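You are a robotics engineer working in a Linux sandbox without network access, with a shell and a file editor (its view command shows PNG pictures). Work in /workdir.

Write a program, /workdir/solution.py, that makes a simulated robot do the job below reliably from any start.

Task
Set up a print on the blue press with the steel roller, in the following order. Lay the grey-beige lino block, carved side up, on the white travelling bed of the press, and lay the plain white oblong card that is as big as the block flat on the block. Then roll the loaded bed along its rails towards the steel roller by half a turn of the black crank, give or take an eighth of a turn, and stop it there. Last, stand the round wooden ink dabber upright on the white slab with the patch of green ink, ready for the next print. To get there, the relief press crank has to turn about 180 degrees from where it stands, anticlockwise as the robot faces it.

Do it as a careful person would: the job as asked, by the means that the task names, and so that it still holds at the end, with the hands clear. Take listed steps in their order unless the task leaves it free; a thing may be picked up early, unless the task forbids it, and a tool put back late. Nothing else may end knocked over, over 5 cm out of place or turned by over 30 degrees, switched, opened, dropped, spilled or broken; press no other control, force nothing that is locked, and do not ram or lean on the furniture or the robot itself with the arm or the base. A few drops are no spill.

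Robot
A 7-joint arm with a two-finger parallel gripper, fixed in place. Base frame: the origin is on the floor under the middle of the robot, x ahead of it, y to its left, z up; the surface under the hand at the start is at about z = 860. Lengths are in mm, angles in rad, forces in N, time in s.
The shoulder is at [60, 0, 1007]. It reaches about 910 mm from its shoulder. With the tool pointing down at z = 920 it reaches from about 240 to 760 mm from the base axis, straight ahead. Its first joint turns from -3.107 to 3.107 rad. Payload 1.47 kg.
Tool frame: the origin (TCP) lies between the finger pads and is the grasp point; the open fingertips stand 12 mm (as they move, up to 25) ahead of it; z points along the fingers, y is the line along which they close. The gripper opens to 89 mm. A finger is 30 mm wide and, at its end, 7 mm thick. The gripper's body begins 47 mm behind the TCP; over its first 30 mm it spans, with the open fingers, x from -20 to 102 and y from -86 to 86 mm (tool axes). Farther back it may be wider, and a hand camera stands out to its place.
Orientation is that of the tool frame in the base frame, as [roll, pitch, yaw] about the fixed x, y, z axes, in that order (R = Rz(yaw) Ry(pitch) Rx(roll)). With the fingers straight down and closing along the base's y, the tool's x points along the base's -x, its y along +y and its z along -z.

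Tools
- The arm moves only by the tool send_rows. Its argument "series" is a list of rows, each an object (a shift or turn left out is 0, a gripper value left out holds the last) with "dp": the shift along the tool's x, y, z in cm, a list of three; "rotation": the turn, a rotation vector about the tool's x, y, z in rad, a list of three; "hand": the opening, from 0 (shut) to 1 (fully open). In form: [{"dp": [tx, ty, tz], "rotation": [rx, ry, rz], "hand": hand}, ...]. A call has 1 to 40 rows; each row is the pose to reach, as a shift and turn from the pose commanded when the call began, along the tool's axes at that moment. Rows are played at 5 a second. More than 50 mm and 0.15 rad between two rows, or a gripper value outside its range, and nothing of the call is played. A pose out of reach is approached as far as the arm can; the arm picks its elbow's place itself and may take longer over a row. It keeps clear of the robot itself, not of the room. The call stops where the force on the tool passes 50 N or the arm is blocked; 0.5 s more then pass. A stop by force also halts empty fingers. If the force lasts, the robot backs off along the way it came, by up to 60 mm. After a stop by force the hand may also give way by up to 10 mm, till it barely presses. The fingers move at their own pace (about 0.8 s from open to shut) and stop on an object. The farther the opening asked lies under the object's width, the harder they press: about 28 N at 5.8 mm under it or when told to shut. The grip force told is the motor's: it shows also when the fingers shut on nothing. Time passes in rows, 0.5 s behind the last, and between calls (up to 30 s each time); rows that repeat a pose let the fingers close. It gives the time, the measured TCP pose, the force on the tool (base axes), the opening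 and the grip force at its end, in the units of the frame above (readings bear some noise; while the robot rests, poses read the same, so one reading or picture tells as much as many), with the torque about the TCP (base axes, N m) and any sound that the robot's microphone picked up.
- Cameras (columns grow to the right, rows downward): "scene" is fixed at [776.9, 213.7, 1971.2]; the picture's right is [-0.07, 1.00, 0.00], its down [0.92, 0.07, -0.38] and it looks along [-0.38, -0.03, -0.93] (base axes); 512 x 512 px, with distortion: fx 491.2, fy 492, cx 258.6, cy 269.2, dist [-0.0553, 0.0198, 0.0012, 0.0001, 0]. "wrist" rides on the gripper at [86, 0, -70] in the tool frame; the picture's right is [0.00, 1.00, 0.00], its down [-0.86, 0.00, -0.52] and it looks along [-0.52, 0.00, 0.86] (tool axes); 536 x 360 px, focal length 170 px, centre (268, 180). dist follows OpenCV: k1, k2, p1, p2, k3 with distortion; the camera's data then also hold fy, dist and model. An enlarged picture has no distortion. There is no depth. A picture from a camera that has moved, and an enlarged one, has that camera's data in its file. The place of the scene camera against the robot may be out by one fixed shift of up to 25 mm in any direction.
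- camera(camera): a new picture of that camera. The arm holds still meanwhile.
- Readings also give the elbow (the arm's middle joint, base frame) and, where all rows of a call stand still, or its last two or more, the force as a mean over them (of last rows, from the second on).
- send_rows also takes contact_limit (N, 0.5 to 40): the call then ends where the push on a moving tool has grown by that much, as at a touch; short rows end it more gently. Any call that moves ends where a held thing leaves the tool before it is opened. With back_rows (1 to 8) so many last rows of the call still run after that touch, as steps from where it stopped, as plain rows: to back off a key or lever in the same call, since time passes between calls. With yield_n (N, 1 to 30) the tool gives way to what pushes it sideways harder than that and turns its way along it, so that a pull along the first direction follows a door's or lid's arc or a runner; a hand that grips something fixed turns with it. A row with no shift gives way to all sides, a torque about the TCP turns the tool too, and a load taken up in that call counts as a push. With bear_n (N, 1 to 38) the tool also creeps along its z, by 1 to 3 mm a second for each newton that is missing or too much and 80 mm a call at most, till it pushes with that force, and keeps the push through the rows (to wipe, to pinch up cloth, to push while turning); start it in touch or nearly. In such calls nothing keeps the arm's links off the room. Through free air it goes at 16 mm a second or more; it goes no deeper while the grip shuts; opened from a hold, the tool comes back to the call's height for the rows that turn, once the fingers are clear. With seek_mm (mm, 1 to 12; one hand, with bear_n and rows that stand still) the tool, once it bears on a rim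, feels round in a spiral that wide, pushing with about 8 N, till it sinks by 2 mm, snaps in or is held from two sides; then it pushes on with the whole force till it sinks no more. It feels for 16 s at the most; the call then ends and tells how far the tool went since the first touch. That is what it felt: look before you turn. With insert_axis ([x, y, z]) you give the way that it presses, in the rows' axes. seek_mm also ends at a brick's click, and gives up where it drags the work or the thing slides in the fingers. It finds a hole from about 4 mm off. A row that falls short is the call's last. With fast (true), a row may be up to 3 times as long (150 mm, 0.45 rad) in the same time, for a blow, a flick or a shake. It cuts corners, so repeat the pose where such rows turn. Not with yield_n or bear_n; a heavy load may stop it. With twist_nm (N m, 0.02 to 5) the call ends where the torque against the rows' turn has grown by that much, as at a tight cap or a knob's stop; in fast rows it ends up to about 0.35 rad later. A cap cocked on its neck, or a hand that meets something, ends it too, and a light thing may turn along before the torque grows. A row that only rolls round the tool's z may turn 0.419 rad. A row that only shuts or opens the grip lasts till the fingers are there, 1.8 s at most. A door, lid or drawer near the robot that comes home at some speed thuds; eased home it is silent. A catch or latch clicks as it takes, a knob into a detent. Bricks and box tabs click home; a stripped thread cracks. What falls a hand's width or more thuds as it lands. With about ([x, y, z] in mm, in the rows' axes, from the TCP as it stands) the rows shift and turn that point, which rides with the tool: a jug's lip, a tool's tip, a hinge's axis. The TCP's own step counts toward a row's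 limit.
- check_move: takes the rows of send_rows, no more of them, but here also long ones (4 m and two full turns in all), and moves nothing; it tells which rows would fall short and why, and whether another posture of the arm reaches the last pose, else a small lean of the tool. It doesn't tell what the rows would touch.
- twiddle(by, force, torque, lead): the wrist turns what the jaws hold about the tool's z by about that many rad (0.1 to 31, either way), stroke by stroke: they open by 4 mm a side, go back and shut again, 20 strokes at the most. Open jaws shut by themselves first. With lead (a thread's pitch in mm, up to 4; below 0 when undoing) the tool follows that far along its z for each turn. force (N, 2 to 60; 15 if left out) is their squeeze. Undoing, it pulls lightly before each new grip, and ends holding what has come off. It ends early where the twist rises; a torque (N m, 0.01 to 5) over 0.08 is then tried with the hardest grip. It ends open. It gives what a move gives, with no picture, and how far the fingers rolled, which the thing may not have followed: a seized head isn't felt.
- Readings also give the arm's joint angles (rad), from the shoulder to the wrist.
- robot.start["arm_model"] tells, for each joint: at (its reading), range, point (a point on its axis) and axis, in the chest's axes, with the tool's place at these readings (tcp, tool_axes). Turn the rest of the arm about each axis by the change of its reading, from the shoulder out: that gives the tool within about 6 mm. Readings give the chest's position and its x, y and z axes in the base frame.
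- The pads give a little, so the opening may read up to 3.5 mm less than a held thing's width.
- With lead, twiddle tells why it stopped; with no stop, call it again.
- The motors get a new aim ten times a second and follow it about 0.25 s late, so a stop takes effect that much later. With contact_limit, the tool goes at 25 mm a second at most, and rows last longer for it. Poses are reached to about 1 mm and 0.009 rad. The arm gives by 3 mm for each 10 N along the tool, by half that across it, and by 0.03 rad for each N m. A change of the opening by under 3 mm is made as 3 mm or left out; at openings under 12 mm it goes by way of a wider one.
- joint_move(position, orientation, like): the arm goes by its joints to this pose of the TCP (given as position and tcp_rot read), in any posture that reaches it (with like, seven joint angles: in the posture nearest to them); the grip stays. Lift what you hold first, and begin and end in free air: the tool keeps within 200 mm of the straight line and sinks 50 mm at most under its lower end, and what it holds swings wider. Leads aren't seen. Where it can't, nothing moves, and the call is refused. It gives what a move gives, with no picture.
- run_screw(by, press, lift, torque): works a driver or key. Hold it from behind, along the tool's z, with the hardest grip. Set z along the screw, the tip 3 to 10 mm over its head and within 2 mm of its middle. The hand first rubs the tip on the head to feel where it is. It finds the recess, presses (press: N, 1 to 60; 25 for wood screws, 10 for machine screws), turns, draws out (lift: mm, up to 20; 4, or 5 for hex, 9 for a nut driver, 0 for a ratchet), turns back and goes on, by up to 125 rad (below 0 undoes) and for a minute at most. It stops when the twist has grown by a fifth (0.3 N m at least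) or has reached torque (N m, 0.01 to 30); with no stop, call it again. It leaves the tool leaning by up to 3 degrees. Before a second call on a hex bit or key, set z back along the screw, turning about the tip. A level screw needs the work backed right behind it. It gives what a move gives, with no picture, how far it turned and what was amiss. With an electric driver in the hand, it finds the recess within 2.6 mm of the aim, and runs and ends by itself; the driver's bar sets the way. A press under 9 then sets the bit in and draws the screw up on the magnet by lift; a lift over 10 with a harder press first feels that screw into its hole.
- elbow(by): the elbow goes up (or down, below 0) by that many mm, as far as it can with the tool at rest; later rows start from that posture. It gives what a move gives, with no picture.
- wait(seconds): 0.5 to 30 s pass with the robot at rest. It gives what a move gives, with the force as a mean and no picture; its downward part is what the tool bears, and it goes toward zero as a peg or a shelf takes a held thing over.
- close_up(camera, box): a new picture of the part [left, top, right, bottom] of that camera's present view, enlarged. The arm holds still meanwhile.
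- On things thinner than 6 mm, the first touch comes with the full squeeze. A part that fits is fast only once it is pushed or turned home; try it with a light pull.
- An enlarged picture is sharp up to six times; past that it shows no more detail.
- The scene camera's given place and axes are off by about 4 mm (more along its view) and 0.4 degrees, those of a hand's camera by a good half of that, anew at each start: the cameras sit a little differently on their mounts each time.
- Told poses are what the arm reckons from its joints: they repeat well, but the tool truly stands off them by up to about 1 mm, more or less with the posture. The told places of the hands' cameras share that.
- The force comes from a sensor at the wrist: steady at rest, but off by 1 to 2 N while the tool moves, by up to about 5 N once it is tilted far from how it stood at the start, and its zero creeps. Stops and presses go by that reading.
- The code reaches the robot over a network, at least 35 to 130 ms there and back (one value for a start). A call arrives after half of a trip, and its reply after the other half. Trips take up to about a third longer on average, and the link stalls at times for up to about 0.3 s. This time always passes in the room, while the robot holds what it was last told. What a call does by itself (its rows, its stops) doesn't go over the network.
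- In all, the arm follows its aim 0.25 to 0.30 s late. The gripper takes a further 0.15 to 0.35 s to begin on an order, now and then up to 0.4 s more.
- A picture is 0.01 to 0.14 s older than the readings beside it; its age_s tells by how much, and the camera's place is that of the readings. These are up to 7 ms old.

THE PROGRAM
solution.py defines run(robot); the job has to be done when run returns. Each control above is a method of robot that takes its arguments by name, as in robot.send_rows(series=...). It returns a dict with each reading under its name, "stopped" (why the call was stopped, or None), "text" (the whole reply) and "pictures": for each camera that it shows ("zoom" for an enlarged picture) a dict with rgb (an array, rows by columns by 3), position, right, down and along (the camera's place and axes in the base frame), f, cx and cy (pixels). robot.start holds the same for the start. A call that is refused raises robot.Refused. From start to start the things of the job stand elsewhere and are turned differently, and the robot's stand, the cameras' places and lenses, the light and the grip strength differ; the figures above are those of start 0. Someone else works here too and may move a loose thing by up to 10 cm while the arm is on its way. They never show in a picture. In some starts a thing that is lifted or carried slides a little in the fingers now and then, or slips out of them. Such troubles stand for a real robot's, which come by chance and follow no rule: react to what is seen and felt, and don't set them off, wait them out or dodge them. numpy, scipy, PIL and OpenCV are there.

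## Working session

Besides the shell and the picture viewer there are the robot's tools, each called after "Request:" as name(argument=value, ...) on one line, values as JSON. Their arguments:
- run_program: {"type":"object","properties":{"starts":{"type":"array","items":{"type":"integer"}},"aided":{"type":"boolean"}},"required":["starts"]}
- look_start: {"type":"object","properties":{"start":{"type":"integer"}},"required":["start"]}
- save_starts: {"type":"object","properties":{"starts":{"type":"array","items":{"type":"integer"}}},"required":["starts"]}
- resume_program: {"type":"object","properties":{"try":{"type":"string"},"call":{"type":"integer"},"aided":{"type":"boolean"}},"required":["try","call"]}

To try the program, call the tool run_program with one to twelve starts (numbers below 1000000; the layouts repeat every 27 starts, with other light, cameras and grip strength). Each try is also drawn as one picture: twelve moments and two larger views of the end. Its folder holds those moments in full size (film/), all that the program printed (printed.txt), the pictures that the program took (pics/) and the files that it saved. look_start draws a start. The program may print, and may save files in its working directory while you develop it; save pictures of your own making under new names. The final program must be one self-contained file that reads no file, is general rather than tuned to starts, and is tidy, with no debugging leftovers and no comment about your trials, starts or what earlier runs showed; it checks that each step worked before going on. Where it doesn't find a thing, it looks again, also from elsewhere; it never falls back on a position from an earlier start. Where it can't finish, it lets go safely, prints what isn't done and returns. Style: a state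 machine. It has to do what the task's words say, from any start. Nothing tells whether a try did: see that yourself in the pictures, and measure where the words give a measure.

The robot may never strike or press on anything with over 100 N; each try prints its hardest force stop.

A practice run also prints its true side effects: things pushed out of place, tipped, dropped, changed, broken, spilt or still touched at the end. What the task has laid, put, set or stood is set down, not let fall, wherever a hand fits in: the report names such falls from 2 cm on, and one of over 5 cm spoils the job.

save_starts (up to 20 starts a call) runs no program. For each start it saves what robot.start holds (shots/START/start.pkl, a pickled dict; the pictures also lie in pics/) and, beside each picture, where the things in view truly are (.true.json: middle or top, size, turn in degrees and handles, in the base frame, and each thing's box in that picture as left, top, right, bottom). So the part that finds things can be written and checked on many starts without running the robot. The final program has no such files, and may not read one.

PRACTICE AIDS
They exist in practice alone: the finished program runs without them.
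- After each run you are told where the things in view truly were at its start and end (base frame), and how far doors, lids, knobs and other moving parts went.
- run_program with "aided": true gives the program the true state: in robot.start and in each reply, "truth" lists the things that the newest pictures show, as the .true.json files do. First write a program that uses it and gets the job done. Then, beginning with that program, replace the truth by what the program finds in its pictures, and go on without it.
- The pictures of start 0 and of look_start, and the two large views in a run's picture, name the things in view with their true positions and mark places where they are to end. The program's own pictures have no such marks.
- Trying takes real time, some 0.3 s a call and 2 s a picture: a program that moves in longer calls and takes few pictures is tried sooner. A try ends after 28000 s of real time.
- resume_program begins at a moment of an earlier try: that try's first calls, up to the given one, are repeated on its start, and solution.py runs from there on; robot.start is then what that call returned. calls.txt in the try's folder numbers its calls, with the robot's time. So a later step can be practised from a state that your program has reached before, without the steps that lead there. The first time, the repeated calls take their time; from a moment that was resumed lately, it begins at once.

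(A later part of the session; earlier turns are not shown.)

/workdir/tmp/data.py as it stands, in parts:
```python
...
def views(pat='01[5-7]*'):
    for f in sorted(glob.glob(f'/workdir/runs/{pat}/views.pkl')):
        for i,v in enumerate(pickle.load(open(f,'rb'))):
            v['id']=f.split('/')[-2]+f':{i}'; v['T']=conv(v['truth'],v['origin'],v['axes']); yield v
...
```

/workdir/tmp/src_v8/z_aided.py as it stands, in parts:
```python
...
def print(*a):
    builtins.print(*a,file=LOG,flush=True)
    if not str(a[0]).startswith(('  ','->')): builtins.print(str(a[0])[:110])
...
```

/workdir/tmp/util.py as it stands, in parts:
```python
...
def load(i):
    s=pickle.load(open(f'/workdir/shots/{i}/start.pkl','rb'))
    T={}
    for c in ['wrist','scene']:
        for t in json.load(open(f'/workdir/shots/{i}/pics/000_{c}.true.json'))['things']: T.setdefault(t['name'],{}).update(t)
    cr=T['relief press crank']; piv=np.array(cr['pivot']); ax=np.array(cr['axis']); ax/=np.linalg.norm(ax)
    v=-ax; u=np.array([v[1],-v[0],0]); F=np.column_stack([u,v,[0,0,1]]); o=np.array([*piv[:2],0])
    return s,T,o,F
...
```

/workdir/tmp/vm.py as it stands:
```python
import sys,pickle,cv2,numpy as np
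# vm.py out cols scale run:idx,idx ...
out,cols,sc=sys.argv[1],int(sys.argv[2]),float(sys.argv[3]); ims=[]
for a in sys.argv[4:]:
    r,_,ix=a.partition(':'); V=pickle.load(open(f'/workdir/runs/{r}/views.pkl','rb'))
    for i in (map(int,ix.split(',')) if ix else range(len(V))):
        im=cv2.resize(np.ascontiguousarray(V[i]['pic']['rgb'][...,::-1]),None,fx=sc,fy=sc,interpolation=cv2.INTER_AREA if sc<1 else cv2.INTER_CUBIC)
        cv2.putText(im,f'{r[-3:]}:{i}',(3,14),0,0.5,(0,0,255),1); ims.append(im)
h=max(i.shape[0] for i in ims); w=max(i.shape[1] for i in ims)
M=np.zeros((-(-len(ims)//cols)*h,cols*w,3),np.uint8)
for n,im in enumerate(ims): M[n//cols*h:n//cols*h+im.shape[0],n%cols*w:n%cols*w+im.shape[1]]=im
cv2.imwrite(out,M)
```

Request:
run_program(starts=[5000,5001,5002,5003,5004,5005,5006,5007,5008,5009,5010,5011])

```text
start 5000: the program ran to its end; ended at 350 s after 199 calls; force stops 0; side effects: none; picture: runs/060_start5000/film.png
truly, at the start (base frame, mm): lino block middle [514.0, -303.0, 863.0], turned -45.0 degrees; relief press bed top top [720.0, 3.0, 946.0], turned -90.0 degrees; printing card middle [430.0, -30.0, 860.0], turned -89.0 degrees; relief press crank middle [712.0, -160.0, 984.0], turned to 0.0 degrees (shut 0.0, open 667.0); ink dabber middle [574.0, 151.0, 907.0], turned -163.0 degrees; ink slab middle [476.0, -507.0, 864.0], turned -151.0 degrees
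truly, at the end (base frame, mm): lino block middle [719.0, -84.0, 949.0], turned -91.0 degrees; relief press bed top top [720.0, -87.0, 946.0], turned -90.0 degrees; printing card middle [718.0, -86.0, 953.0], turned -91.0 degrees; relief press crank middle [712.0, -160.0, 976.0], turned to 183.2 degrees (shut 0.0, open 667.0); ink dabber middle [478.0, -510.0, 915.0], turned 116.0 degrees; ink slab middle [476.0, -507.0, 864.0], turned -151.0 degrees; cosmos blossom middle [420.0, -630.0, 862.0], turned 0.0 degrees; flower press screw middle [580.0, -690.0, 1033.0], turned to 0.0 degrees (shut 0.0, open 1440.0); cosmos blossom middle [420.0, -700.0, 862.0], turned 0.0 degrees; flower press platen middle [580.0, -690.0, 926.0], slid to 0.0 (shut 0.0, open 33.0)
truly, parts that move: relief press crank turns from 0 (shut) to 667 (open) degrees: 0 at the start, 0 to 183.2 on the way, 183.2 at the end; relief press bed slides from 0 (shut) to 326 (open) mm: 0 at the start, 0 to 89.5 on the way, 89.5 at the end; tenth drying rack leaf turns from 0 (shut) to 40 (open) degrees: -0 at the start, -0 to -0 on the way, -0 at the end; ninth drying rack leaf turns from 0 (shut) to 40 (open) degrees: -0 at the start, -0 to -0 on the way, -0 at the end; eighth drying rack leaf turns from 0 (shut) to 40 (open) degrees: -0 at the start, -0 to -0 on the way, -0 at the end; flower press screw turns from 0 (shut) to 1440 (open) degrees: 0 at the start, 0 to 0 on the way, 0 at the end; flower press platen slides from 0 (shut) to 33 (open) mm: 0 at the start, 0 to 0 on the way, 0 at the end; lino drawer slides from 0 (shut) to 416 (open) mm: 0 at the start, 0 to 0 on the way, 0 at the end
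Done: the block and the card lie on the bed, the crank is turned and the dabber stands on the ink.
{'slide_1': 3}

start 5001: the program ran to its end; ended at 314 s after 178 calls; force stops 0; side effects: none; picture: runs/060_start5001/film.png
truly, at the start (base frame, mm): lino block middle [467.0, -45.0, 863.0], turned 25.0 degrees; relief press bed top top [578.0, 299.0, 946.0], turned -45.0 degrees; printing card middle [396.0, 71.0, 860.0], turned -44.0 degrees; relief press crank middle [687.0, 178.0, 984.0], turned to 0.0 degrees (shut 0.0, open 667.0); ink dabber middle [392.0, 244.0, 907.0], turned -81.0 degrees; ink slab middle [780.0, -207.0, 864.0], turned 71.0 degrees
truly, at the end (base frame, mm): lino block middle [636.0, 240.0, 949.0], turned -46.0 degrees; relief press bed top top [639.0, 238.0, 946.0], turned -45.0 degrees; printing card middle [637.0, 239.0, 953.0], turned -47.0 degrees; relief press crank middle [687.0, 178.0, 976.0], turned to 177.0 degrees (shut 0.0, open 667.0); ink dabber middle [778.0, -206.0, 915.0], turned -93.0 degrees; ink slab middle [780.0, -207.0, 864.0], turned 71.0 degrees; cosmos blossom middle [813.0, -361.0, 862.0], turned 45.0 degrees; flower press screw middle [969.0, -290.0, 1033.0], turned to 0.0 degrees (shut 0.0, open 1440.0)
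truly, parts that move: relief press crank turns from 0 (shut) to 667 (open) degrees: 0 at the start, 0 to 177 on the way, 177 at the end; relief press bed slides from 0 (shut) to 326 (open) mm: 0 at the start, 0 to 86.5 on the way, 86.5 at the end; tenth drying rack leaf turns from 0 (shut) to 40 (open) degrees: -0 at the start, -0 to -0 on the way, -0 at the end; ninth drying rack leaf turns from 0 (shut) to 40 (open) degrees: -0 at the start, -0 to -0 on the way, -0 at the end; eighth drying rack leaf turns from 0 (shut) to 40 (open) degrees: -0 at the start, -0 to -0 on the way, -0 at the end; flower press screw turns from 0 (shut) to 1440 (open) degrees: 0 at the start, 0 to 0 on the way, 0 at the end; flower press platen slides from 0 (shut) to 33 (open) mm: 0 at the start, 0 to 0 on the way, 0 at the end; lino drawer slides from 0 (shut) to 416 (open) mm: 0 at the start, 0 to 0 on the way, 0 at the end
Done: the block and the card lie on the bed, the crank is turned and the dabber stands on the ink.
{'slide_0': 2}

start 5002: the program ran to its end; ended at 291 s after 167 calls; force stops 0; side effects: none; picture: runs/060_start5002/film.png
truly, at the start (base frame, mm): lino block middle [457.0, -66.0, 863.0], turned -49.0 degrees; relief press bed top top [578.0, 299.0, 946.0], turned -45.0 degrees; printing card middle [396.0, 71.0, 860.0], turned -44.0 degrees; relief press crank middle [687.0, 178.0, 984.0], turned to 0.0 degrees (shut 0.0, open 667.0); ink dabber middle [373.0, 269.0, 907.0], turned -50.0 degrees; ink slab middle [759.0, -140.0, 864.0], turned -130.0 degrees
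truly, at the end (base frame, mm): lino block middle [638.0, 241.0, 949.0], turned -45.0 degrees; relief press bed top top [640.0, 237.0, 946.0], turned -45.0 degrees; printing card middle [639.0, 239.0, 953.0], turned -46.0 degrees; relief press crank middle [687.0, 178.0, 976.0], turned to 179.1 degrees (shut 0.0, open 667.0); ink dabber middle [758.0, -139.0, 915.0], turned -56.0 degrees; ink slab middle [759.0, -140.0, 864.0], turned -130.0 degrees; cosmos blossom middle [813.0, -361.0, 862.0], turned 45.0 degrees; flower press screw middle [969.0, -290.0, 1033.0], turned to 0.0 degrees (shut 0.0, open 1440.0)
truly, parts that move: relief press crank turns from 0 (shut) to 667 (open) degrees: 0 at the start, 0 to 179.1 on the way, 179.1 at the end; relief press bed slides from 0 (shut) to 326 (open) mm: 0 at the start, 0 to 87.5 on the way, 87.5 at the end; lino drawer slides from 0 (shut) to 416 (open) mm: 0 at the start, 0 to 0 on the way, 0 at the end; tenth drying rack leaf turns from 0 (shut) to 40 (open) degrees: -0 at the start, -0 to -0 on the way, -0 at the end; ninth drying rack leaf turns from 0 (shut) to 40 (open) degrees: -0 at the start, -0 to -0 on the way, -0 at the end; eighth drying rack leaf turns from 0 (shut) to 40 (open) degrees: -0 at the start, -0 to -0 on the way, -0 at the end; card drawer slides from 0 (shut) to 416 (open) mm: 0 at the start, 0 to 0 on the way, 0 at the end; seventh drying rack leaf turns from 0 (shut) to 40 (open) degrees: -0 at the start, -0 to -0 on the way, -0 at the end
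Done: the block and the card lie on the bed, the crank is turned and the dabber stands on the ink.
{}

start 5003: the program ran to its end; ended at 288 s after 159 calls; force stops 0; side effects: none; picture: runs/060_start5003/film.png
truly, at the start (base frame, mm): lino block middle [652.0, 54.0, 863.0], turned -16.0 degrees; relief press bed top top [684.0, 405.0, 946.0], turned -45.0 degrees; printing card middle [502.0, 177.0, 860.0], turned -44.0 degrees; relief press crank middle [793.0, 284.0, 984.0], turned to 0.0 degrees (shut 0.0, open 667.0); ink dabber middle [374.0, 241.0, 907.0], turned -81.0 degrees; ink slab middle [850.0, -75.0, 864.0], turned 82.0 degrees
truly, at the end (base frame, mm): lino block middle [741.0, 348.0, 949.0], turned -44.0 degrees; relief press bed top top [745.0, 344.0, 946.0], turned -45.0 degrees; printing card middle [742.0, 343.0, 953.0], turned -45.0 degrees; relief press crank middle [793.0, 284.0, 976.0], turned to 177.6 degrees (shut 0.0, open 667.0); ink dabber middle [849.0, -70.0, 915.0], turned -82.0 degrees; ink slab middle [850.0, -75.0, 864.0], turned 82.0 degrees
truly, parts that move: relief press crank turns from 0 (shut) to 667 (open) degrees: 0 at the start, 0 to 177.6 on the way, 177.6 at the end; relief press bed slides from 0 (shut) to 326 (open) mm: 0 at the start, 0 to 86.8 on the way, 86.8 at the end; lino drawer slides from 0 (shut) to 416 (open) mm: 0 at the start, 0 to 0 on the way, 0 at the end; tenth drying rack leaf turns from 0 (shut) to 40 (open) degrees: -0 at the start, -0 to -0 on the way, -0 at the end; ninth drying rack leaf turns from 0 (shut) to 40 (open) degrees: -0 at the start, -0 to -0 on the way, -0 at the end; eighth drying rack leaf turns from 0 (shut) to 40 (open)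 degrees: -0 at the start, -0 to -0 on the way, -0 at the end; card drawer slides from 0 (shut) to 416 (open) mm: 0 at the start, 0 to 0 on the way, 0 at the end; seventh drying rack leaf turns from 0 (shut) to 40 (open) degrees: -0 at the start, -0 to -0 on the way, -0 at the end
Done: the block and the card lie on the bed, the crank is turned and the dabber stands on the ink.
{}

start 5004: the program ran to its end; ended at 294 s after 185 calls; force stops 0; side effects: none; picture: runs/060_start5004/film.png
truly, at the start (base frame, mm): lino block middle [624.0, 0.0, 863.0], turned 5.0 degrees; relief press bed top top [613.0, 405.0, 946.0], turned -45.0 degrees; printing card middle [431.0, 177.0, 860.0], turned -44.0 degrees; relief press crank middle [722.0, 284.0, 984.0], turned to 0.0 degrees (shut 0.0, open 667.0); ink dabber middle [380.0, 344.0, 907.0], turned -47.0 degrees; ink slab middle [724.0, -143.0, 864.0], turned -157.0 degrees
truly, at the end (base frame, mm): lino block middle [610.0, 408.0, 949.0], turned -45.0 degrees; relief press bed top top [613.0, 405.0, 946.0], turned -45.0 degrees; printing card middle [516.0, 316.0, 871.0], turned -46.0 degrees; relief press crank middle [722.0, 284.0, 984.0], turned to 0.0 degrees (shut 0.0, open 667.0); ink dabber middle [380.0, 344.0, 907.0], turned -47.0 degrees; ink slab middle [724.0, -143.0, 864.0], turned -157.0 degrees; relief press bed middle [613.0, 405.0, 940.0], slid to 0.0 (shut 0.0, open 326.0); lino drawer middle [552.0, 273.0, 711.0], slid to 0.0 (shut 0.0, open 416.0); ink pot middle [711.0, 486.0, 1447.0], turned -27.0 degrees
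truly, parts that move: relief press crank turns from 0 (shut) to 667 (open) degrees: 0 at the start, 0 to 0 on the way, 0 at the end; relief press bed slides from 0 (shut) to 326 (open) mm: 0 at the start, 0 to 0 on the way, 0 at the end; lino drawer slides from 0 (shut) to 416 (open) mm: 0 at the start, 0 to 0 on the way, 0 at the end; tenth drying rack leaf turns from 0 (shut) to 40 (open) degrees: -0 at the start, -0 to -0 on the way, -0 at the end; ninth drying rack leaf turns from 0 (shut) to 40 (open) degrees: -0 at the start, -0 to -0 on the way, -0 at the end; eighth drying rack leaf turns from 0 (shut) to 40 (open) degrees: -0 at the start, -0 to -0 on the way, -0 at the end; flower press platen slides from 0 (shut) to 33 (open) mm: 0 at the start, 0 to 0 on the way, 0 at the end; flower press screw turns from 0 (shut) to 1440 (open) degrees: 0 at the start, 0 to 0 on the way, 0 at the end
lay_sheet: stopped in row 22: the held thing left the tool; the commanded pose is now the measured one
slide_sheet: no push brings the card to the bench's edge
slide_sheet: no push brings the card to the bench's edge
slide_sheet: no push brings the card to the bench's edge
slide_sheet: no push brings the card to the bench's edge
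slide_sheet: no push brings the card to the bench's edge
slide_sheet: no push brings the card to the bench's edge
slide_sheet: no push brings the card to the bench's edge
slide_sheet: no push brings the card to the bench's edge
Not finished (too many tries): the card is not laid on the block; the crank is not turned by half a turn; the 
{'slide_0': 2, 'slide_1': 10, 'recove1': 9}

start 5005: the program ran to its end; ended at 329 s after 187 calls; force stops 0; side effects: none; picture: runs/060_start5005/film.png
truly, at the start (base frame, mm): lino block middle [516.0, 144.0, 863.0], turned 41.0 degrees; relief press bed top top [578.0, 440.0, 946.0], turned -45.0 degrees; printing card middle [396.0, 212.0, 860.0], turned -44.0 degrees; relief press crank middle [687.0, 319.0, 984.0], turned to 0.0 degrees (shut 0.0, open 667.0); ink dabber middle [261.0, 340.0, 907.0], turned -156.0 degrees; ink slab middle [721.0, -1.0, 864.0], turned -176.0 degrees
truly, at the end (base frame, mm): lino block middle [636.0, 383.0, 949.0], turned -46.0 degrees; relief press bed top top [639.0, 379.0, 946.0], turned -45.0 degrees; printing card middle [636.0, 383.0, 953.0], turned -47.0 degrees; relief press crank middle [687.0, 319.0, 976.0], turned to 177.2 degrees (shut 0.0, open 667.0); ink dabber middle [720.0, -1.0, 915.0], turned -151.0 degrees; ink slab middle [721.0, -1.0, 864.0], turned -176.0 degrees; cosmos blossom middle [813.0, -219.0, 862.0], turned 45.0 degrees; flower press screw middle [969.0, -149.0, 1033.0], turned to 0.0 degrees (shut 0.0, open 1440.0); flower press platen middle [969.0, -149.0, 926.0], slid to 0.0 (shut 0.0, open 33.0); cosmos blossom middle [863.0, -269.0, 862.0], turned 45.0 degrees
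truly, parts that move: relief press crank turns from 0 (shut) to 667 (open) degrees: 0 at the start, 0 to 177.2 on the way, 177.2 at the end; relief press bed slides from 0 (shut) to 326 (open) mm: 0 at the start, 0 to 86.6 on the way, 86.6 at the end; lino drawer slides from 0 (shut) to 416 (open) mm: 0 at the start, 0 to 0 on the way, 0 at the end; tenth drying rack leaf turns from 0 (shut) to 40 (open) degrees: -0 at the start, -0 to -0 on the way, -0 at the end; ninth drying rack leaf turns from 0 (shut) to 40 (open) degrees: -0 at the start, -0 to -0 on the way, -0 at the end; eighth drying rack leaf turns from 0 (shut) to 40 (open) degrees: -0 at the start, -0 to -0 on the way, -0 at the end; seventh drying rack leaf turns from 0 (shut) to 40 (open) degrees: -0 at the start, -0 to -0 on the way, -0 at the end; card drawer slides from 0 (shut) to 416 (open) mm: 0 at the start, 0 to 0 on the way, 0 at the end
Done: the block and the card lie on the bed, the crank is turned and the dabber stands on the ink.
{'slide_1': 2}

start 5006: the program ran to its end; ended at 327 s after 189 calls; force stops 0; side effects: none; picture: runs/060_start5006/film.png
truly, at the start (base frame, mm): lino block middle [638.0, 35.0, 863.0], turned 160.0 degrees; relief press bed top top [684.0, 334.0, 946.0], turned -45.0 degrees; printing card middle [502.0, 106.0, 860.0], turned -44.0 degrees; relief press crank middle [793.0, 213.0, 984.0], turned to 0.0 degrees (shut 0.0, open 667.0); ink dabber middle [540.0, 194.0, 907.0], turned 34.0 degrees; ink slab middle [730.0, -175.0, 864.0], turned 140.0 degrees
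truly, at the end (base frame, mm): lino block middle [738.0, 279.0, 949.0], turned 136.0 degrees; relief press bed top top [745.0, 273.0, 946.0], turned -45.0 degrees; printing card middle [739.0, 277.0, 953.0], turned -44.0 degrees; relief press crank middle [793.0, 213.0, 976.0], turned to 177.7 degrees (shut 0.0, open 667.0); ink dabber middle [730.0, -173.0, 915.0], turned 24.0 degrees; ink slab middle [730.0, -175.0, 864.0], turned 140.0 degrees
truly, parts that move: relief press crank turns from 0 (shut) to 667 (open) degrees: 0 at the start, 0 to 177.7 on the way, 177.7 at the end; relief press bed slides from 0 (shut) to 326 (open) mm: 0 at the start, 0 to 86.9 on the way, 86.9 at the end; tenth drying rack leaf turns from 0 (shut) to 40 (open) degrees: -0 at the start, -0 to -0 on the way, -0 at the end; ninth drying rack leaf turns from 0 (shut) to 40 (open) degrees: -0 at the start, -0 to -0 on the way, -0 at the end; eighth drying rack leaf turns from 0 (shut) to 40 (open) degrees: -0 at the start, -0 to -0 on the way, -0 at the end; seventh drying rack leaf turns from 0 (shut) to 40 (open) degrees: -0 at the start, -0 to -0 on the way, -0 at the end; lino drawer slides from 0 (shut) to 416 (open) mm: 0 at the start, 0 to 0 on the way, 0 at the end; card drawer slides from 0 (shut) to 416 (open) mm: 0 at the start, 0 to 0 on the way, 0 at the end
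Done: the block and the card lie on the bed, the crank is turned and the dabber stands on the ink.
{'slide_1': 3}

start 5007: the program ran to its end; ended at 302 s after 175 calls; force stops 0; side effects: none; picture: runs/060_start5007/film.png
truly, at the start (base frame, mm): lino block middle [618.0, 52.0, 863.0], turned -9.0 degrees; relief press bed top top [684.0, 405.0, 946.0], turned -45.0 degrees; printing card middle [502.0, 177.0, 860.0], turned -44.0 degrees; relief press crank middle [793.0, 284.0, 984.0], turned to 0.0 degrees (shut 0.0, open 667.0); ink dabber middle [575.0, 225.0, 907.0], turned -84.0 degrees; ink slab middle [738.0, -92.0, 864.0], turned 4.0 degrees
truly, at the end (base frame, mm): lino block middle [742.0, 349.0, 949.0], turned -47.0 degrees; relief press bed top top [745.0, 344.0, 946.0], turned -45.0 degrees; printing card middle [740.0, 350.0, 953.0], turned -47.0 degrees; relief press crank middle [793.0, 284.0, 976.0], turned to 176.2 degrees (shut 0.0, open 667.0); ink dabber middle [724.0, -80.0, 915.0], turned -93.0 degrees; ink slab middle [738.0, -92.0, 864.0], turned 4.0 degrees
truly, parts that move: relief press crank turns from 0 (shut) to 667 (open) degrees: 0 at the start, 0 to 176.2 on the way, 176.2 at the end; relief press bed slides from 0 (shut) to 326 (open) mm: 0 at the start, 0 to 86.1 on the way, 86.1 at the end; tenth drying rack leaf turns from 0 (shut) to 40 (open) degrees: -0 at the start, -0 to -0 on the way, -0 at the end; ninth drying rack leaf turns from 0 (shut) to 40 (open) degrees: -0 at the start, -0 to -0 on the way, -0 at the end; lino drawer slides from 0 (shut) to 416 (open) mm: 0 at the start, 0 to 0 on the way, 0 at the end; eighth drying rack leaf turns from 0 (shut) to 40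 (open) degrees: -0 at the start, -0 to -0 on the way, -0 at the end; seventh drying rack leaf turns from 0 (shut) to 40 (open) degrees: -0 at the start, -0 to -0 on the way, -0 at the end; flower press screw turns from 0 (shut) to 1440 (open) degrees: 0 at the start, 0 to 0 on the way, 0 at the end
Done: the block and the card lie on the bed, the crank is turned and the dabber stands on the ink.
{'slide_1': 2}

start 5008: the program ran to its end; ended at 378 s after 208 calls; force stops 0; side effects: none; picture: runs/060_start5008/film.png
truly, at the start (base frame, mm): lino block middle [491.0, 171.0, 863.0], turned -107.0 degrees; relief press bed top top [507.0, 440.0, 946.0], turned -45.0 degrees; printing card middle [325.0, 212.0, 860.0], turned -44.0 degrees; relief press crank middle [616.0, 319.0, 984.0], turned to 0.0 degrees (shut 0.0, open 667.0); ink dabber middle [203.0, 340.0, 907.0], turned 149.0 degrees; ink slab middle [523.0, -48.0, 864.0], turned 139.0 degrees
truly, at the end (base frame, mm): lino block middle [566.0, 383.0, 949.0], turned -46.0 degrees; relief press bed top top [569.0, 379.0, 946.0], turned -45.0 degrees; printing card middle [567.0, 380.0, 953.0], turned -46.0 degrees; relief press crank middle [616.0, 319.0, 976.0], turned to 178.5 degrees (shut 0.0, open 667.0); ink dabber middle [523.0, -48.0, 915.0], turned 148.0 degrees; ink slab middle [523.0, -48.0, 864.0], turned 139.0 degrees; cosmos blossom middle [742.0, -219.0, 862.0], turned 45.0 degrees; flower press screw middle [898.0, -149.0, 1033.0], turned to 0.0 degrees (shut 0.0, open 1440.0)
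truly, parts that move: relief press crank turns from 0 (shut) to 667 (open) degrees: 0 at the start, 0 to 178.5 on the way, 178.5 at the end; relief press bed slides from 0 (shut) to 326 (open) mm: 0 at the start, 0 to 87.3 on the way, 87.3 at the end; tenth drying rack leaf turns from 0 (shut) to 40 (open) degrees: -0 at the start, -0 to -0 on the way, -0 at the end; ninth drying rack leaf turns from 0 (shut) to 40 (open) degrees: -0 at the start, -0 to -0 on the way, -0 at the end; eighth drying rack leaf turns from 0 (shut) to 40 (open) degrees: -0 at the start, -0 to -0 on the way, -0 at the end; lino drawer slides from 0 (shut) to 416 (open) mm: 0 at the start, 0 to 0 on the way, 0 at the end; seventh drying rack leaf turns from 0 (shut) to 40 (open) degrees: -0 at the start, -0 to -0 on the way, -0 at the end; flower press screw turns from 0 (shut) to 1440 (open) degrees: 0 at the start, 0 to 0 on the way, 0 at the end
Done: the block and the card lie on the bed, the crank is turned and the dabber stands on the ink.
{'slide_0': 3, 'slide_1': 2}

start 5009: the program ran to its end; ended at 325 s after 189 calls; force stops 0; side effects: none; picture: runs/060_start5009/film.png
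truly, at the start (base frame, mm): lino block middle [458.0, 276.0, 863.0], turned 16.0 degrees; relief press bed top top [507.0, 582.0, 946.0], turned -45.0 degrees; printing card middle [325.0, 353.0, 860.0], turned -44.0 degrees; relief press crank middle [616.0, 461.0, 984.0], turned to 0.0 degrees (shut 0.0, open 667.0); ink dabber middle [217.0, 407.0, 907.0], turned -104.0 degrees; ink slab middle [551.0, 77.0, 864.0], turned 46.0 degrees
truly, at the end (base frame, mm): lino block middle [565.0, 521.0, 949.0], turned -45.0 degrees; relief press bed top top [569.0, 520.0, 946.0], turned -45.0 degrees; printing card middle [567.0, 520.0, 953.0], turned -45.0 degrees; relief press crank middle [616.0, 461.0, 976.0], turned to 180.1 degrees (shut 0.0, open 667.0); ink dabber middle [550.0, 77.0, 915.0], turned -125.0 degrees; ink slab middle [551.0, 77.0, 864.0], turned 46.0 degrees; cosmos blossom middle [742.0, -78.0, 862.0], turned 45.0 degrees; flower press screw middle [898.0, -7.0, 1033.0], turned to 0.0 degrees (shut 0.0, open 1440.0)
truly, parts that move: relief press crank turns from 0 (shut) to 667 (open) degrees: 0 at the start, 0 to 180.1 on the way, 180.1 at the end; relief press bed slides from 0 (shut) to 326 (open) mm: 0 at the start, 0 to 88 on the way, 88 at the end; lino drawer slides from 0 (shut) to 416 (open) mm: 0 at the start, 0 to 0 on the way, 0 at the end; tenth drying rack leaf turns from 0 (shut) to 40 (open) degrees: -0 at the start, -0 to -0 on the way, -0 at the end; ninth drying rack leaf turns from 0 (shut) to 40 (open) degrees: -0 at the start, -0 to -0 on the way, -0 at the end; eighth drying rack leaf turns from 0 (shut) to 40 (open) degrees: -0 at the start, -0 to -0 on the way, -0 at the end; flower press platen slides from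 0 (shut) to 33 (open) mm: 0 at the start, 0 to 0 on the way, 0 at the end; flower press screw turns from 0 (shut) to 1440 (open) degrees: 0 at the start, 0 to 0 on the way, 0 at the end
Done: the block and the card lie on the bed, the crank is turned and the dabber stands on the ink.
{'slide_0': 2, 'slide_1': 2}

start 5010: the program ran to its end; ended at 384 s after 223 calls; force stops 0; side effects: none; picture: runs/060_start5010/film.png
truly, at the start (base frame, mm): lino block middle [434.0, -294.0, 863.0], turned -95.0 degrees; relief press bed top top [670.0, -97.0, 946.0], turned -90.0 degrees; printing card middle [380.0, -130.0, 860.0], turned -89.0 degrees; relief press crank middle [662.0, -260.0, 984.0], turned to 0.0 degrees (shut 0.0, open 667.0); ink dabber middle [495.0, -106.0, 907.0], turned 19.0 degrees; ink slab middle [372.0, -468.0, 864.0], turned 174.0 degrees
truly, at the end (base frame, mm): lino block middle [671.0, -178.0, 949.0], turned -90.0 degrees; relief press bed top top [670.0, -184.0, 946.0], turned -90.0 degrees; printing card middle [671.0, -177.0, 953.0], turned -91.0 degrees; relief press crank middle [662.0, -260.0, 976.0], turned to 177.9 degrees (shut 0.0, open 667.0); ink dabber middle [380.0, -461.0, 915.0], turned 6.0 degrees; ink slab middle [372.0, -468.0, 864.0], turned 174.0 degrees; cosmos blossom middle [370.0, -730.0, 862.0], turned 0.0 degrees; flower press screw middle [530.0, -790.0, 1033.0], turned to 0.0 degrees (shut 0.0, open 1440.0)
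truly, parts that move: relief press crank turns from 0 (shut) to 667 (open) degrees: 0 at the start, 0 to 177.9 on the way, 177.9 at the end; relief press bed slides from 0 (shut) to 326 (open) mm: 0 at the start, 0 to 87 on the way, 87 at the end; tenth drying rack leaf turns from 0 (shut) to 40 (open) degrees: -0 at the start, -0 to -0 on the way, -0 at the end; ninth drying rack leaf turns from 0 (shut) to 40 (open) degrees: -0 at the start, -0 to -0 on the way, -0 at the end; eighth drying rack leaf turns from 0 (shut) to 40 (open) degrees: -0 at the start, -0 to -0 on the way, -0 at the end; lino drawer slides from 0 (shut) to 416 (open) mm: 0 at the start, 0 to 0 on the way, 0 at the end; seventh drying rack leaf turns from 0 (shut) to 40 (open) degrees: -0 at the start, -0 to -0 on the way, -0 at the end; card drawer slides from 0 (shut) to 416 (open) mm: 0 at the start, 0 to 0 on the way, 0 at the end
Done: the block and the card lie on the bed, the crank is turned and the dabber stands on the ink.
{'slide_0': 3, 'slide_1': 3}

start 5011: the program ran to its end; ended at 344 s after 201 calls; force stops 0; side effects: none; picture: runs/060_start5011/film.png
truly, at the start (base frame, mm): lino block middle [372.0, 422.0, 863.0], turned 12.0 degrees; relief press bed top top [147.0, 670.0, 946.0], turned 0.0 degrees; printing card middle [180.0, 380.0, 860.0], turned 1.0 degrees; relief press crank middle [310.0, 662.0, 984.0], turned to 0.0 degrees (shut 0.0, open 667.0); ink dabber middle [59.0, 530.0, 907.0], turned -18.0 degrees; ink slab middle [558.0, 398.0, 864.0], turned 80.0 degrees
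truly, at the end (base frame, mm): lino block middle [224.0, 669.0, 949.0], turned 4.0 degrees; relief press bed top top [236.0, 670.0, 946.0], turned 0.0 degrees; printing card middle [218.0, 669.0, 953.0], turned 3.0 degrees; relief press crank middle [310.0, 662.0, 976.0], turned to 181.9 degrees (shut 0.0, open 667.0); ink dabber middle [558.0, 397.0, 915.0], turned -32.0 degrees; ink slab middle [558.0, 398.0, 864.0], turned 80.0 degrees; cosmos blossom middle [780.0, 370.0, 862.0], turned 90.0 degrees; flower press screw middle [840.0, 530.0, 1033.0], turned to 0.0 degrees (shut 0.0, open 1440.0)
truly, parts that move: relief press crank turns from 0 (shut) to 667 (open) degrees: 0 at the start, 0 to 181.9 on the way, 181.9 at the end; relief press bed slides from 0 (shut) to 326 (open) mm: 0 at the start, 0 to 88.9 on the way, 88.9 at the end; lino drawer slides from 0 (shut) to 416 (open) mm: 0 at the start, 0 to 0 on the way, 0 at the end; tenth drying rack leaf turns from 0 (shut) to 40 (open) degrees: -0 at the start, -0 to -0 on the way, -0 at the end; ninth drying rack leaf turns from 0 (shut) to 40 (open) degrees: -0 at the start, -0 to -0 on the way, -0 at the end; eighth drying rack leaf turns from 0 (shut) to 40 (open) degrees: -0 at the start, -0 to -0 on the way, -0 at the end; card drawer slides from 0 (shut) to 416 (open) mm: 0 at the start, 0 to 0 on the way, 0 at the end; seventh drying rack leaf turns from 0 (shut) to 40 (open) degrees: -0 at the start, -0 to -0 on the way, -0 at the end
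Done: the block and the card lie on the bed, the crank is turned and the dabber stands on the ink.
{'slide_1': 2, 'move_d3': 2}
```

```bash
cd /workdir; cut -c1-170 runs/060_start5004/log.txt | sed -n 14,50p; python - <<'E'
import pickle
for r in ('060_start5004','057_start2070','057_start2074'):
    v=pickle.load(open(f'runs/{r}/views.pkl','rb'))
    print(r)
    for i,x in enumerate(v): print(i,x['calls'][-2:], x['step'], end=';')
    print()
E
grep -A12 DROP runs/057_start2070/log.txt | cut -c1-150; grep -A12 DROP runs/057_start2074/log.txt | cut -c1-150
```

```text
-> lay_sheet (step 0, t=105)
   approach 12/16 q [-0.2 -0.1 -0.4  2.3  1.   1.1 -0.5]
   grip 0 5.7 26.4
   feel True 0.3
  bed True block [-166.1   -0.2    0. ] z946 | 
-> check_sheet (step 0, t=147)
  bench True card [-130.5 -289.1    0.5] z860 edge -378.3 up True
-> slide_sheet (step 1, t=154)
   approach 18/84 q [ 0.5 -0.2 -0.   2.5  0.2  0.6 -0.4]
   feel True -0.3
  bench True card [ -88.8 -350.2   44.8] z860 edge -378.3 up True
-> slide_sheet (step 1, t=181)
   approach 6/84 q [ 0.5 -0.1 -0.   2.3 -0.   1.  -1.1]
   feel True 0.2
  bench True card [ -79.8 -366.2   34.9] z860 edge -378.3 up True
-> lay_sheet (step 1, t=205)
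   approach 12/16 q [-0.  -0.4 -0.4  2.6  0.7  1.3 -0.6]
   grip 0 0.9 22.9
   move t=225 [-192.1 -135.3 1036.8] err [ -1.  -86.6   0.7] f [-0.3 -0.7  0.8] gap 0.0 stopped in row 22: the held thing left the tool; the command
lay_sheet: stopped in row 22: the held thing left the tool; the commanded pose is now the measured one
   grip 44 43.5 0.1
  bench True card [-169.3 -129.1   -1.1] z860 edge -378.3 up True
-> slide_sheet (step 1, t=242)
slide_sheet: no push brings the card to the bench's edge
   grip 89 88.8 0.2
  bench True card [-169.3 -129.1   -1.1] z860 edge -378.2 up True
-> slide_sheet (step 1, t=249)
slide_sheet: no push brings the card to the bench's edge
   grip 89 88.8 0.1
  bench True card [-169.3 -128.9   -1.4] z860 edge -378.0 up True
-> slide_sheet (step 1, t=256)
slide_sheet: no push brings the card to the bench's edge
   grip 89 88.8 0.1
  bench True card [-169.2 -128.9   -1.4] z860 edge -377.8 up True
-> slide_sheet (step 1, t=263)
slide_sheet: no push brings the card to the bench's edge
   grip 89 88.8 0.1
060_start5004
0 ['find_press'] 0;1 ['view', 'find_press'] 0;2 ['look', 'measure_press'] 0;3 ['look', 'measure_press'] 0;4 ['look', 'measure_press'] 0;5 ['locate_crank', 'measure_press'] 0;6 ['look', 'survey_bench'] 0;7 ['locate_on_bench', 'survey_bench'] 0;8 ['locate_sheet', 'find_sheet'] 0;9 ['try_push', 'slide_sheet'] 0;10 ['locate_sheet', 'find_sheet'] 0;11 ['locate_sheet', 'find_sheet'] 0;12 ['try_push', 'slide_sheet'] 0;13 ['locate_sheet', 'find_sheet'] 0;14 ['has_moved', 'lay_sheet'] 0;15 ['locate_sheet', 'find_sheet'] 0;16 ['locate_sheet', 'find_sheet'] 0;17 ['locate_sheet', 'find_sheet'] 1;18 ['try_push', 'slide_sheet'] 1;19 ['locate_sheet', 'find_sheet'] 1;20 ['try_push', 'slide_sheet'] 1;21 ['locate_sheet', 'find_sheet'] 1;22 ['has_moved',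 'lay_sheet'] 1;23 ['locate_sheet', 'find_sheet'] 1;24 ['locate_sheet', 'find_sheet'] 1;25 ['locate_sheet', 'find_sheet'] 1;26 ['locate_sheet', 'find_sheet'] 1;27 ['locate_sheet', 'find_sheet'] 1;28 ['locate_sheet', 'find_sheet'] 1;29 ['locate_sheet', 'find_sheet'] 1;30 ['locate_sheet', 'find_sheet'] 1;31 ['locate_sheet', 'find_sheet'] 1;
057_start2070
0 ['find_press'] 0;1 ['view', 'find_press'] 0;2 ['look', 'measure_press'] 0;3 ['look', 'measure_press'] 0;4 ['look', 'measure_press'] 0;5 ['locate_crank', 'measure_press'] 0;6 ['look', 'survey_bench'] 0;7 ['locate_on_bench', 'survey_bench'] 0;8 ['locate_sheet', 'find_sheet'] 0;9 ['try_push', 'slide_sheet'] 0;10 ['locate_sheet', 'find_sheet'] 0;11 ['has_moved', 'lay_sheet'] 0;12 ['locate_sheet', 'find_sheet'] 0;13 ['locate_sheet', 'find_sheet'] 0;14 ['locate_sheet', 'find_sheet'] 0;15 ['locate_sheet', 'find_sheet'] 0;16 ['try_push', 'slide_sheet'] 0;17 ['locate_sheet', 'find_sheet'] 0;18 ['try_push', 'slide_sheet'] 0;19 ['locate_sheet', 'find_sheet'] 0;20 ['try_push', 'slide_sheet'] 0;21 ['locate_sheet', 'find_sheet'] 0;22 ['has_moved', 'lay_sheet'] 0;23 ['locate_sheet', 'find_sheet'] 0;24 ['locate_sheet', 'find_sheet'] 0;25 ['locate_sheet', 'find_sheet'] 1;26 ['try_push', 'slide_sheet'] 1;27 ['locate_sheet', 'find_sheet'] 1;28 ['try_push', 'slide_sheet'] 1;29 ['locate_sheet', 'find_sheet'] 1;30 ['has_moved', 'lay_sheet'] 1;31 ['locate_sheet', 'find_sheet'] 1;32 ['locate_sheet', 'find_sheet'] 1;33 ['locate_sheet', 'find_sheet'] 1;34 ['locate_sheet', 'find_sheet'] 1;35 ['locate_sheet', 'find_sheet'] 1;36 ['locate_sheet', 'find_sheet'] 1;37 ['locate_sheet', 'find_sheet'] 1;38 ['locate_sheet', 'find_sheet'] 1;39 ['locate_sheet', 'find_sheet'] 1;
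057_start2074
0 ['find_press'] 0;1 ['view', 'find_press'] 0;2 ['look', 'measure_press'] 0;3 ['look', 'measure_press'] 0;4 ['look', 'measure_press'] 0;5 ['locate_crank', 'measure_press'] 0;6 ['look', 'survey_bench'] 0;7 ['locate_on_bench', 'survey_bench'] 0;8 ['locate_sheet', 'find_sheet'] 0;9 ['try_push', 'slide_sheet'] 0;10 ['locate_sheet', 'find_sheet'] 0;11 ['has_moved', 'lay_sheet'] 0;12 ['locate_sheet', 'find_sheet'] 0;13 ['locate_sheet', 'find_sheet'] 0;14 ['try_push', 'slide_sheet'] 0;15 ['locate_sheet', 'find_sheet'] 0;16 ['has_moved', 'lay_sheet'] 0;17 ['locate_sheet', 'find_sheet'] 0;18 ['locate_sheet', 'find_sheet'] 0;19 ['try_push', 'slide_sheet'] 0;20 ['locate_sheet', 'find_sheet'] 0;21 ['try_push', 'slide_sheet'] 0;22 ['locate_sheet', 'find_sheet'] 0;23 ['try_push', 'slide_sheet'] 0;24 ['locate_sheet', 'find_sheet'] 0;25 ['has_moved', 'lay_sheet'] 0;26 ['locate_sheet', 'find_sheet'] 0;27 ['locate_sheet', 'find_sheet'] 0;28 ['locate_sheet', 'find_sheet'] 1;29 ['try_push', 'slide_sheet'] 1;30 ['locate_sheet', 'find_sheet'] 1;31 ['has_moved', 'lay_sheet'] 1;32 ['locate_sheet', 'find_sheet'] 1;33 ['locate_sheet', 'find_sheet'] 1;34 ['locate_sheet', 'find_sheet'] 1;35 ['locate_sheet', 'find_sheet'] 1;36 ['locate_sheet', 'find_sheet'] 1;37 ['locate_sheet', 'find_sheet'] 1;38 ['locate_sheet', 'find_sheet'] 1;39 ['locate_sheet', 'find_sheet'] 1;40 ['locate_sheet', 'find_sheet'] 1;41 ['locate_sheet', 'find_sheet'] 1;
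DROP step 0 u 0.42 at [-145.2 -263.4  963.4]
lay_sheet: the held thing left the tool
   grip 44 43.9 0.0
   refused it found no way there; nothing moved
   swing False q [-1.5 -0.7  0.4  2.1  0.4  1.5 -1.2] dq [-0.1  0.2  0.  -0.  -0.1 -0.3  0.4]
   swing True q [-1.4 -0.7  0.3  1.8 -2.8 -1.4  1.9] dq [ 0.3  0.6  0.  -0.4 -3.4 -3.   3.4]
  bench True block [-103.4 -273.9   13.9] z860 err [-1.2  0.9  0.1] z861 t0 edge -379.6 up True | card [-130.3 -291.8    0.7] z860 err [-1.  -0.1 -0. 
-> part_sheets (step 0, t=122)
   approach 150/216 q [ 0.7 -1.  -0.6  2.8 -0.7  1.4  0.3]
   feel True 0.0
   move t=141 [-134.  -310.   912.7] err [ 0.4 -0.7 -7.3] f [-0.4  0.1  0. ] gap 72.0 stopped in row 2: the held thing left the tool; the commande
part_sheets: stopped in row 2: the held thing left the tool; the commanded pose is now the measured one
   grip 72 72.0 0.2
--
DROP step 1 u 0.89 at [-196.6  -74.1 1038.1]
lay_sheet: the held thing left the tool
   grip 44 43.9 0.1
  bench True card [-164.4 -136.4   -6.4] z860 err [-0.8  0.   0.8] z874 t175 edge -379.0 up True
-> slide_sheet (step 1, t=391)
slide_sheet: no push brings the card to the bench's edge
   grip 89 88.8 0.0
  bench True card [-164.9 -136.2   -6.7] z860 err [-1.2  0.2  0.5] z874 t175 edge -378.9 up True
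-> slide_sheet (step 1, t=398)
slide_sheet: no push brings the card to the bench's edge
   grip 89 88.8 0.1
  bench True card [-165.  -136.    -6.7] z860 err [-1.4  0.4  0.5] z874 t175 edge -378.9 up True
-> slide_sheet (step 1, t=405)
DROP step 0 u 0.22 at [  79.8 -237.8  942.2]
lay_sheet: the held thing left the tool
   grip 44 43.9 0.2
  bench True block [  94.9 -242.6   15.2] z860 err [0.2 0.9 0.2] z860 t0 edge -378.9 up True
-> slide_sheet (step 0, t=103)
   approach 12/84 q [-0.   0.4  0.   1.6  0.4  1.   1.9]
   feel True 0.0
  bench True block [ 126.6 -363.3   14.8] z860 err [ 0.1 -0.4 -0.2] z860 t0 edge -378.9 up True
-> lay_sheet (step 0, t=134)
   approach 12/16 q [-0.5  0.2 -0.2  2.   0.9  1.3 -0.5]
   grip 0 5.5 27.0
   move t=154 [-184.9 -234.1  942.4] err [   7.4 -188.6  -95.9] f [ 0.6 -0.3 -0.3] gap 0.0 stopped in row 19: the held thing left the tool; the comman
lay_sheet: stopped in row 19: the held thing left the tool; the commanded pose is now the measured one
--
DROP step 1 u 0.95 at [-193.3  -49.4 1037.2]
lay_sheet: the held thing left the tool
   grip 44 43.9 0.0
  bench False card - z860 edge -378.7 up True
  bed False card - z860 | block [-167.5    0.6   -0.8] z946 err [1.6 0.1 0.3] z946 t0
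   grip 89 88.8 0.0
Not finished (the card is nowhere to be seen): the card is not laid on the block; the crank is not turned by half a turn; the dabber does not stand on
```

```bash
cd /workdir; python tmp/vm.py tmp/m.png 2 1.3 060_start5004:23 057_start2070:31 057_start2074:39,41; grep -h "left the tool" runs/0[2-6]*/log.txt | grep "move t=" | cut -c1-110; grep -h "^DROP" runs/*/log.txt | head -40
```

```text
   move t=264 [-172.1 -264.   965.3] err [  22.2 -240.8  -74.2] f [-0.5  0.3  0.3] gap 0.0 stopped in row 17: 
   move t=388 [ -51.9 -159.4  907. ] err [-51.4   0.2   8.1] f [ 2.  -0.8  0.9] gap 22.8 stopped in row 26: th
   move t=216 [ -25.4 -156.9  894.5] err [-26.5   1.1  -5.7] f [ 0.2 -1.6  4.8] gap 22.9 stopped in row 28: th
   move t=190 [ -56.3 -156.8  908.7] err [-55.9   1.2   8.5] f [2.8 0.6 1. ] gap 23.2 stopped in row 25: the h
   move t=227 [ -31.4 -156.3  899.2] err [-31.    1.7  -1. ] f [-0.7 -0.4  0.1] gap 22.9 stopped in row 27: th
   move t=255 [ -56.2 -158.6  915.1] err [-54.3  -0.6  14.9] f [0.9 0.4 1.1] gap 22.5 stopped in row 24: the h
   move t=248 [ -59.1 -159.   907.4] err [-58.4   1.2   9.4] f [0.2 0.1 0.9] gap 22.1 stopped in row 25: the h
   move t=241 [-193.6 -288.1 1030.9] err [   0.9 -242.7   -5.2] f [-1.6 -1.9 -0.8] gap 0.0 stopped in row 12: 
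   move t=237 [-194.4 -230.2 1053.7] err [   0.8 -185.6   17.6] f [-0.7 -0.8  0.1] gap 0.0 stopped in row 23: 
   move t=225 [ -79.3 -158.3  943.3] err [-6.  -0.3  1.2] f [ 0.1 -0.6  0.7] gap 23.2 stopped in row 10: the h
   move t=188 [-193.4  -47.6 1035.3] err [-1.5 -0.5 -0.8] f [0.1 0.  0.1] gap 0.0 stopped in row 24: the held 
   move t=247 [-147.1 -113.3 1037. ] err [ -4.1 -67.9  -1.3] f [-3.2  1.2 -0.8] gap 11.5 stopped in row 23: th
   move t=147 [-104.8 -284.9  884.7] err [-154.7  -39.7    1.4] f [ 0.   0.1 -0.1] gap 44.0 stopped in row 3: 
   move t=141 [-134.  -310.   912.7] err [ 0.4 -0.7 -7.3] f [-0.4  0.1  0. ] gap 72.0 stopped in row 2: the he
   move t=154 [-184.9 -234.1  942.4] err [   7.4 -188.6  -95.9] f [ 0.6 -0.3 -0.3] gap 0.0 stopped in row 19: 
   move t=225 [-192.1 -135.3 1036.8] err [ -1.  -86.6   0.7] f [-0.3 -0.7  0.8] gap 0.0 stopped in row 22: the
DROP step 0 u 0.62 at [-180.6 -235.9 1016.1]
DROP step 0 u 0.97 at [-181.3  -45.9 1036.5]
DROP step 0 u 0.49 at [-192.2 -259.9  961. ]
DROP step 0 u 0.11 at [  68.2 -300.1  954.5]
DROP step 1 u 0.92 at [-195.3  -50.9 1035.4]
DROP step 3 u 0.91 at [ 149.9 -193.2  953. ]
DROP step 0 u 0.71 at [-192.  -208.  1038.6]
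DROP step 0 u 0.32 at [  11.8 -240.9 1039.5]
DROP step 0 u 0.28 at [   1.8 -219.5  965.7]
DROP step 0 u 0.43 at [-143.2 -289.   966.5]
DROP step 0 u 0.85 at [-193.1 -119.3 1039.2]
DROP step 1 u 0.32 at [-152.3 -238.6  940.6]
DROP step 3 u 0.16 at [-218.6 -324.3  939.1]
DROP step 0 u 1.00 at [-179.7  -49.4 1041.3]
DROP step 0 u 0.57 at [-189.9 -289.5 1039. ]
DROP step 0 u 0.19 at [ -27.1 -277.8  962.6]
DROP step 1 u 0.45 at [-141.4 -261.7  960.7]
DROP step 3 u 0.09 at [-220.  -329.9  939.1]
DROP step 0 u 0.76 at [-187.1 -189.9 1051.6]
DROP step 0 u 0.42 at [-145.2 -263.4  963.4]
DROP step 1 u 0.89 at [-196.6  -74.1 1038.1]
DROP step 0 u 0.96 at [-193.8  -46.8 1039.5]
DROP step 1 u 0.44 at [-165.5 -238.   939.5]
DROP step 3 u 0.28 at [-264.8 -232.3  938.8]
DROP step 0 u 0.22 at [  79.8 -237.8  942.2]
DROP step 1 u 0.95 at [-193.3  -49.4 1037.2]
```

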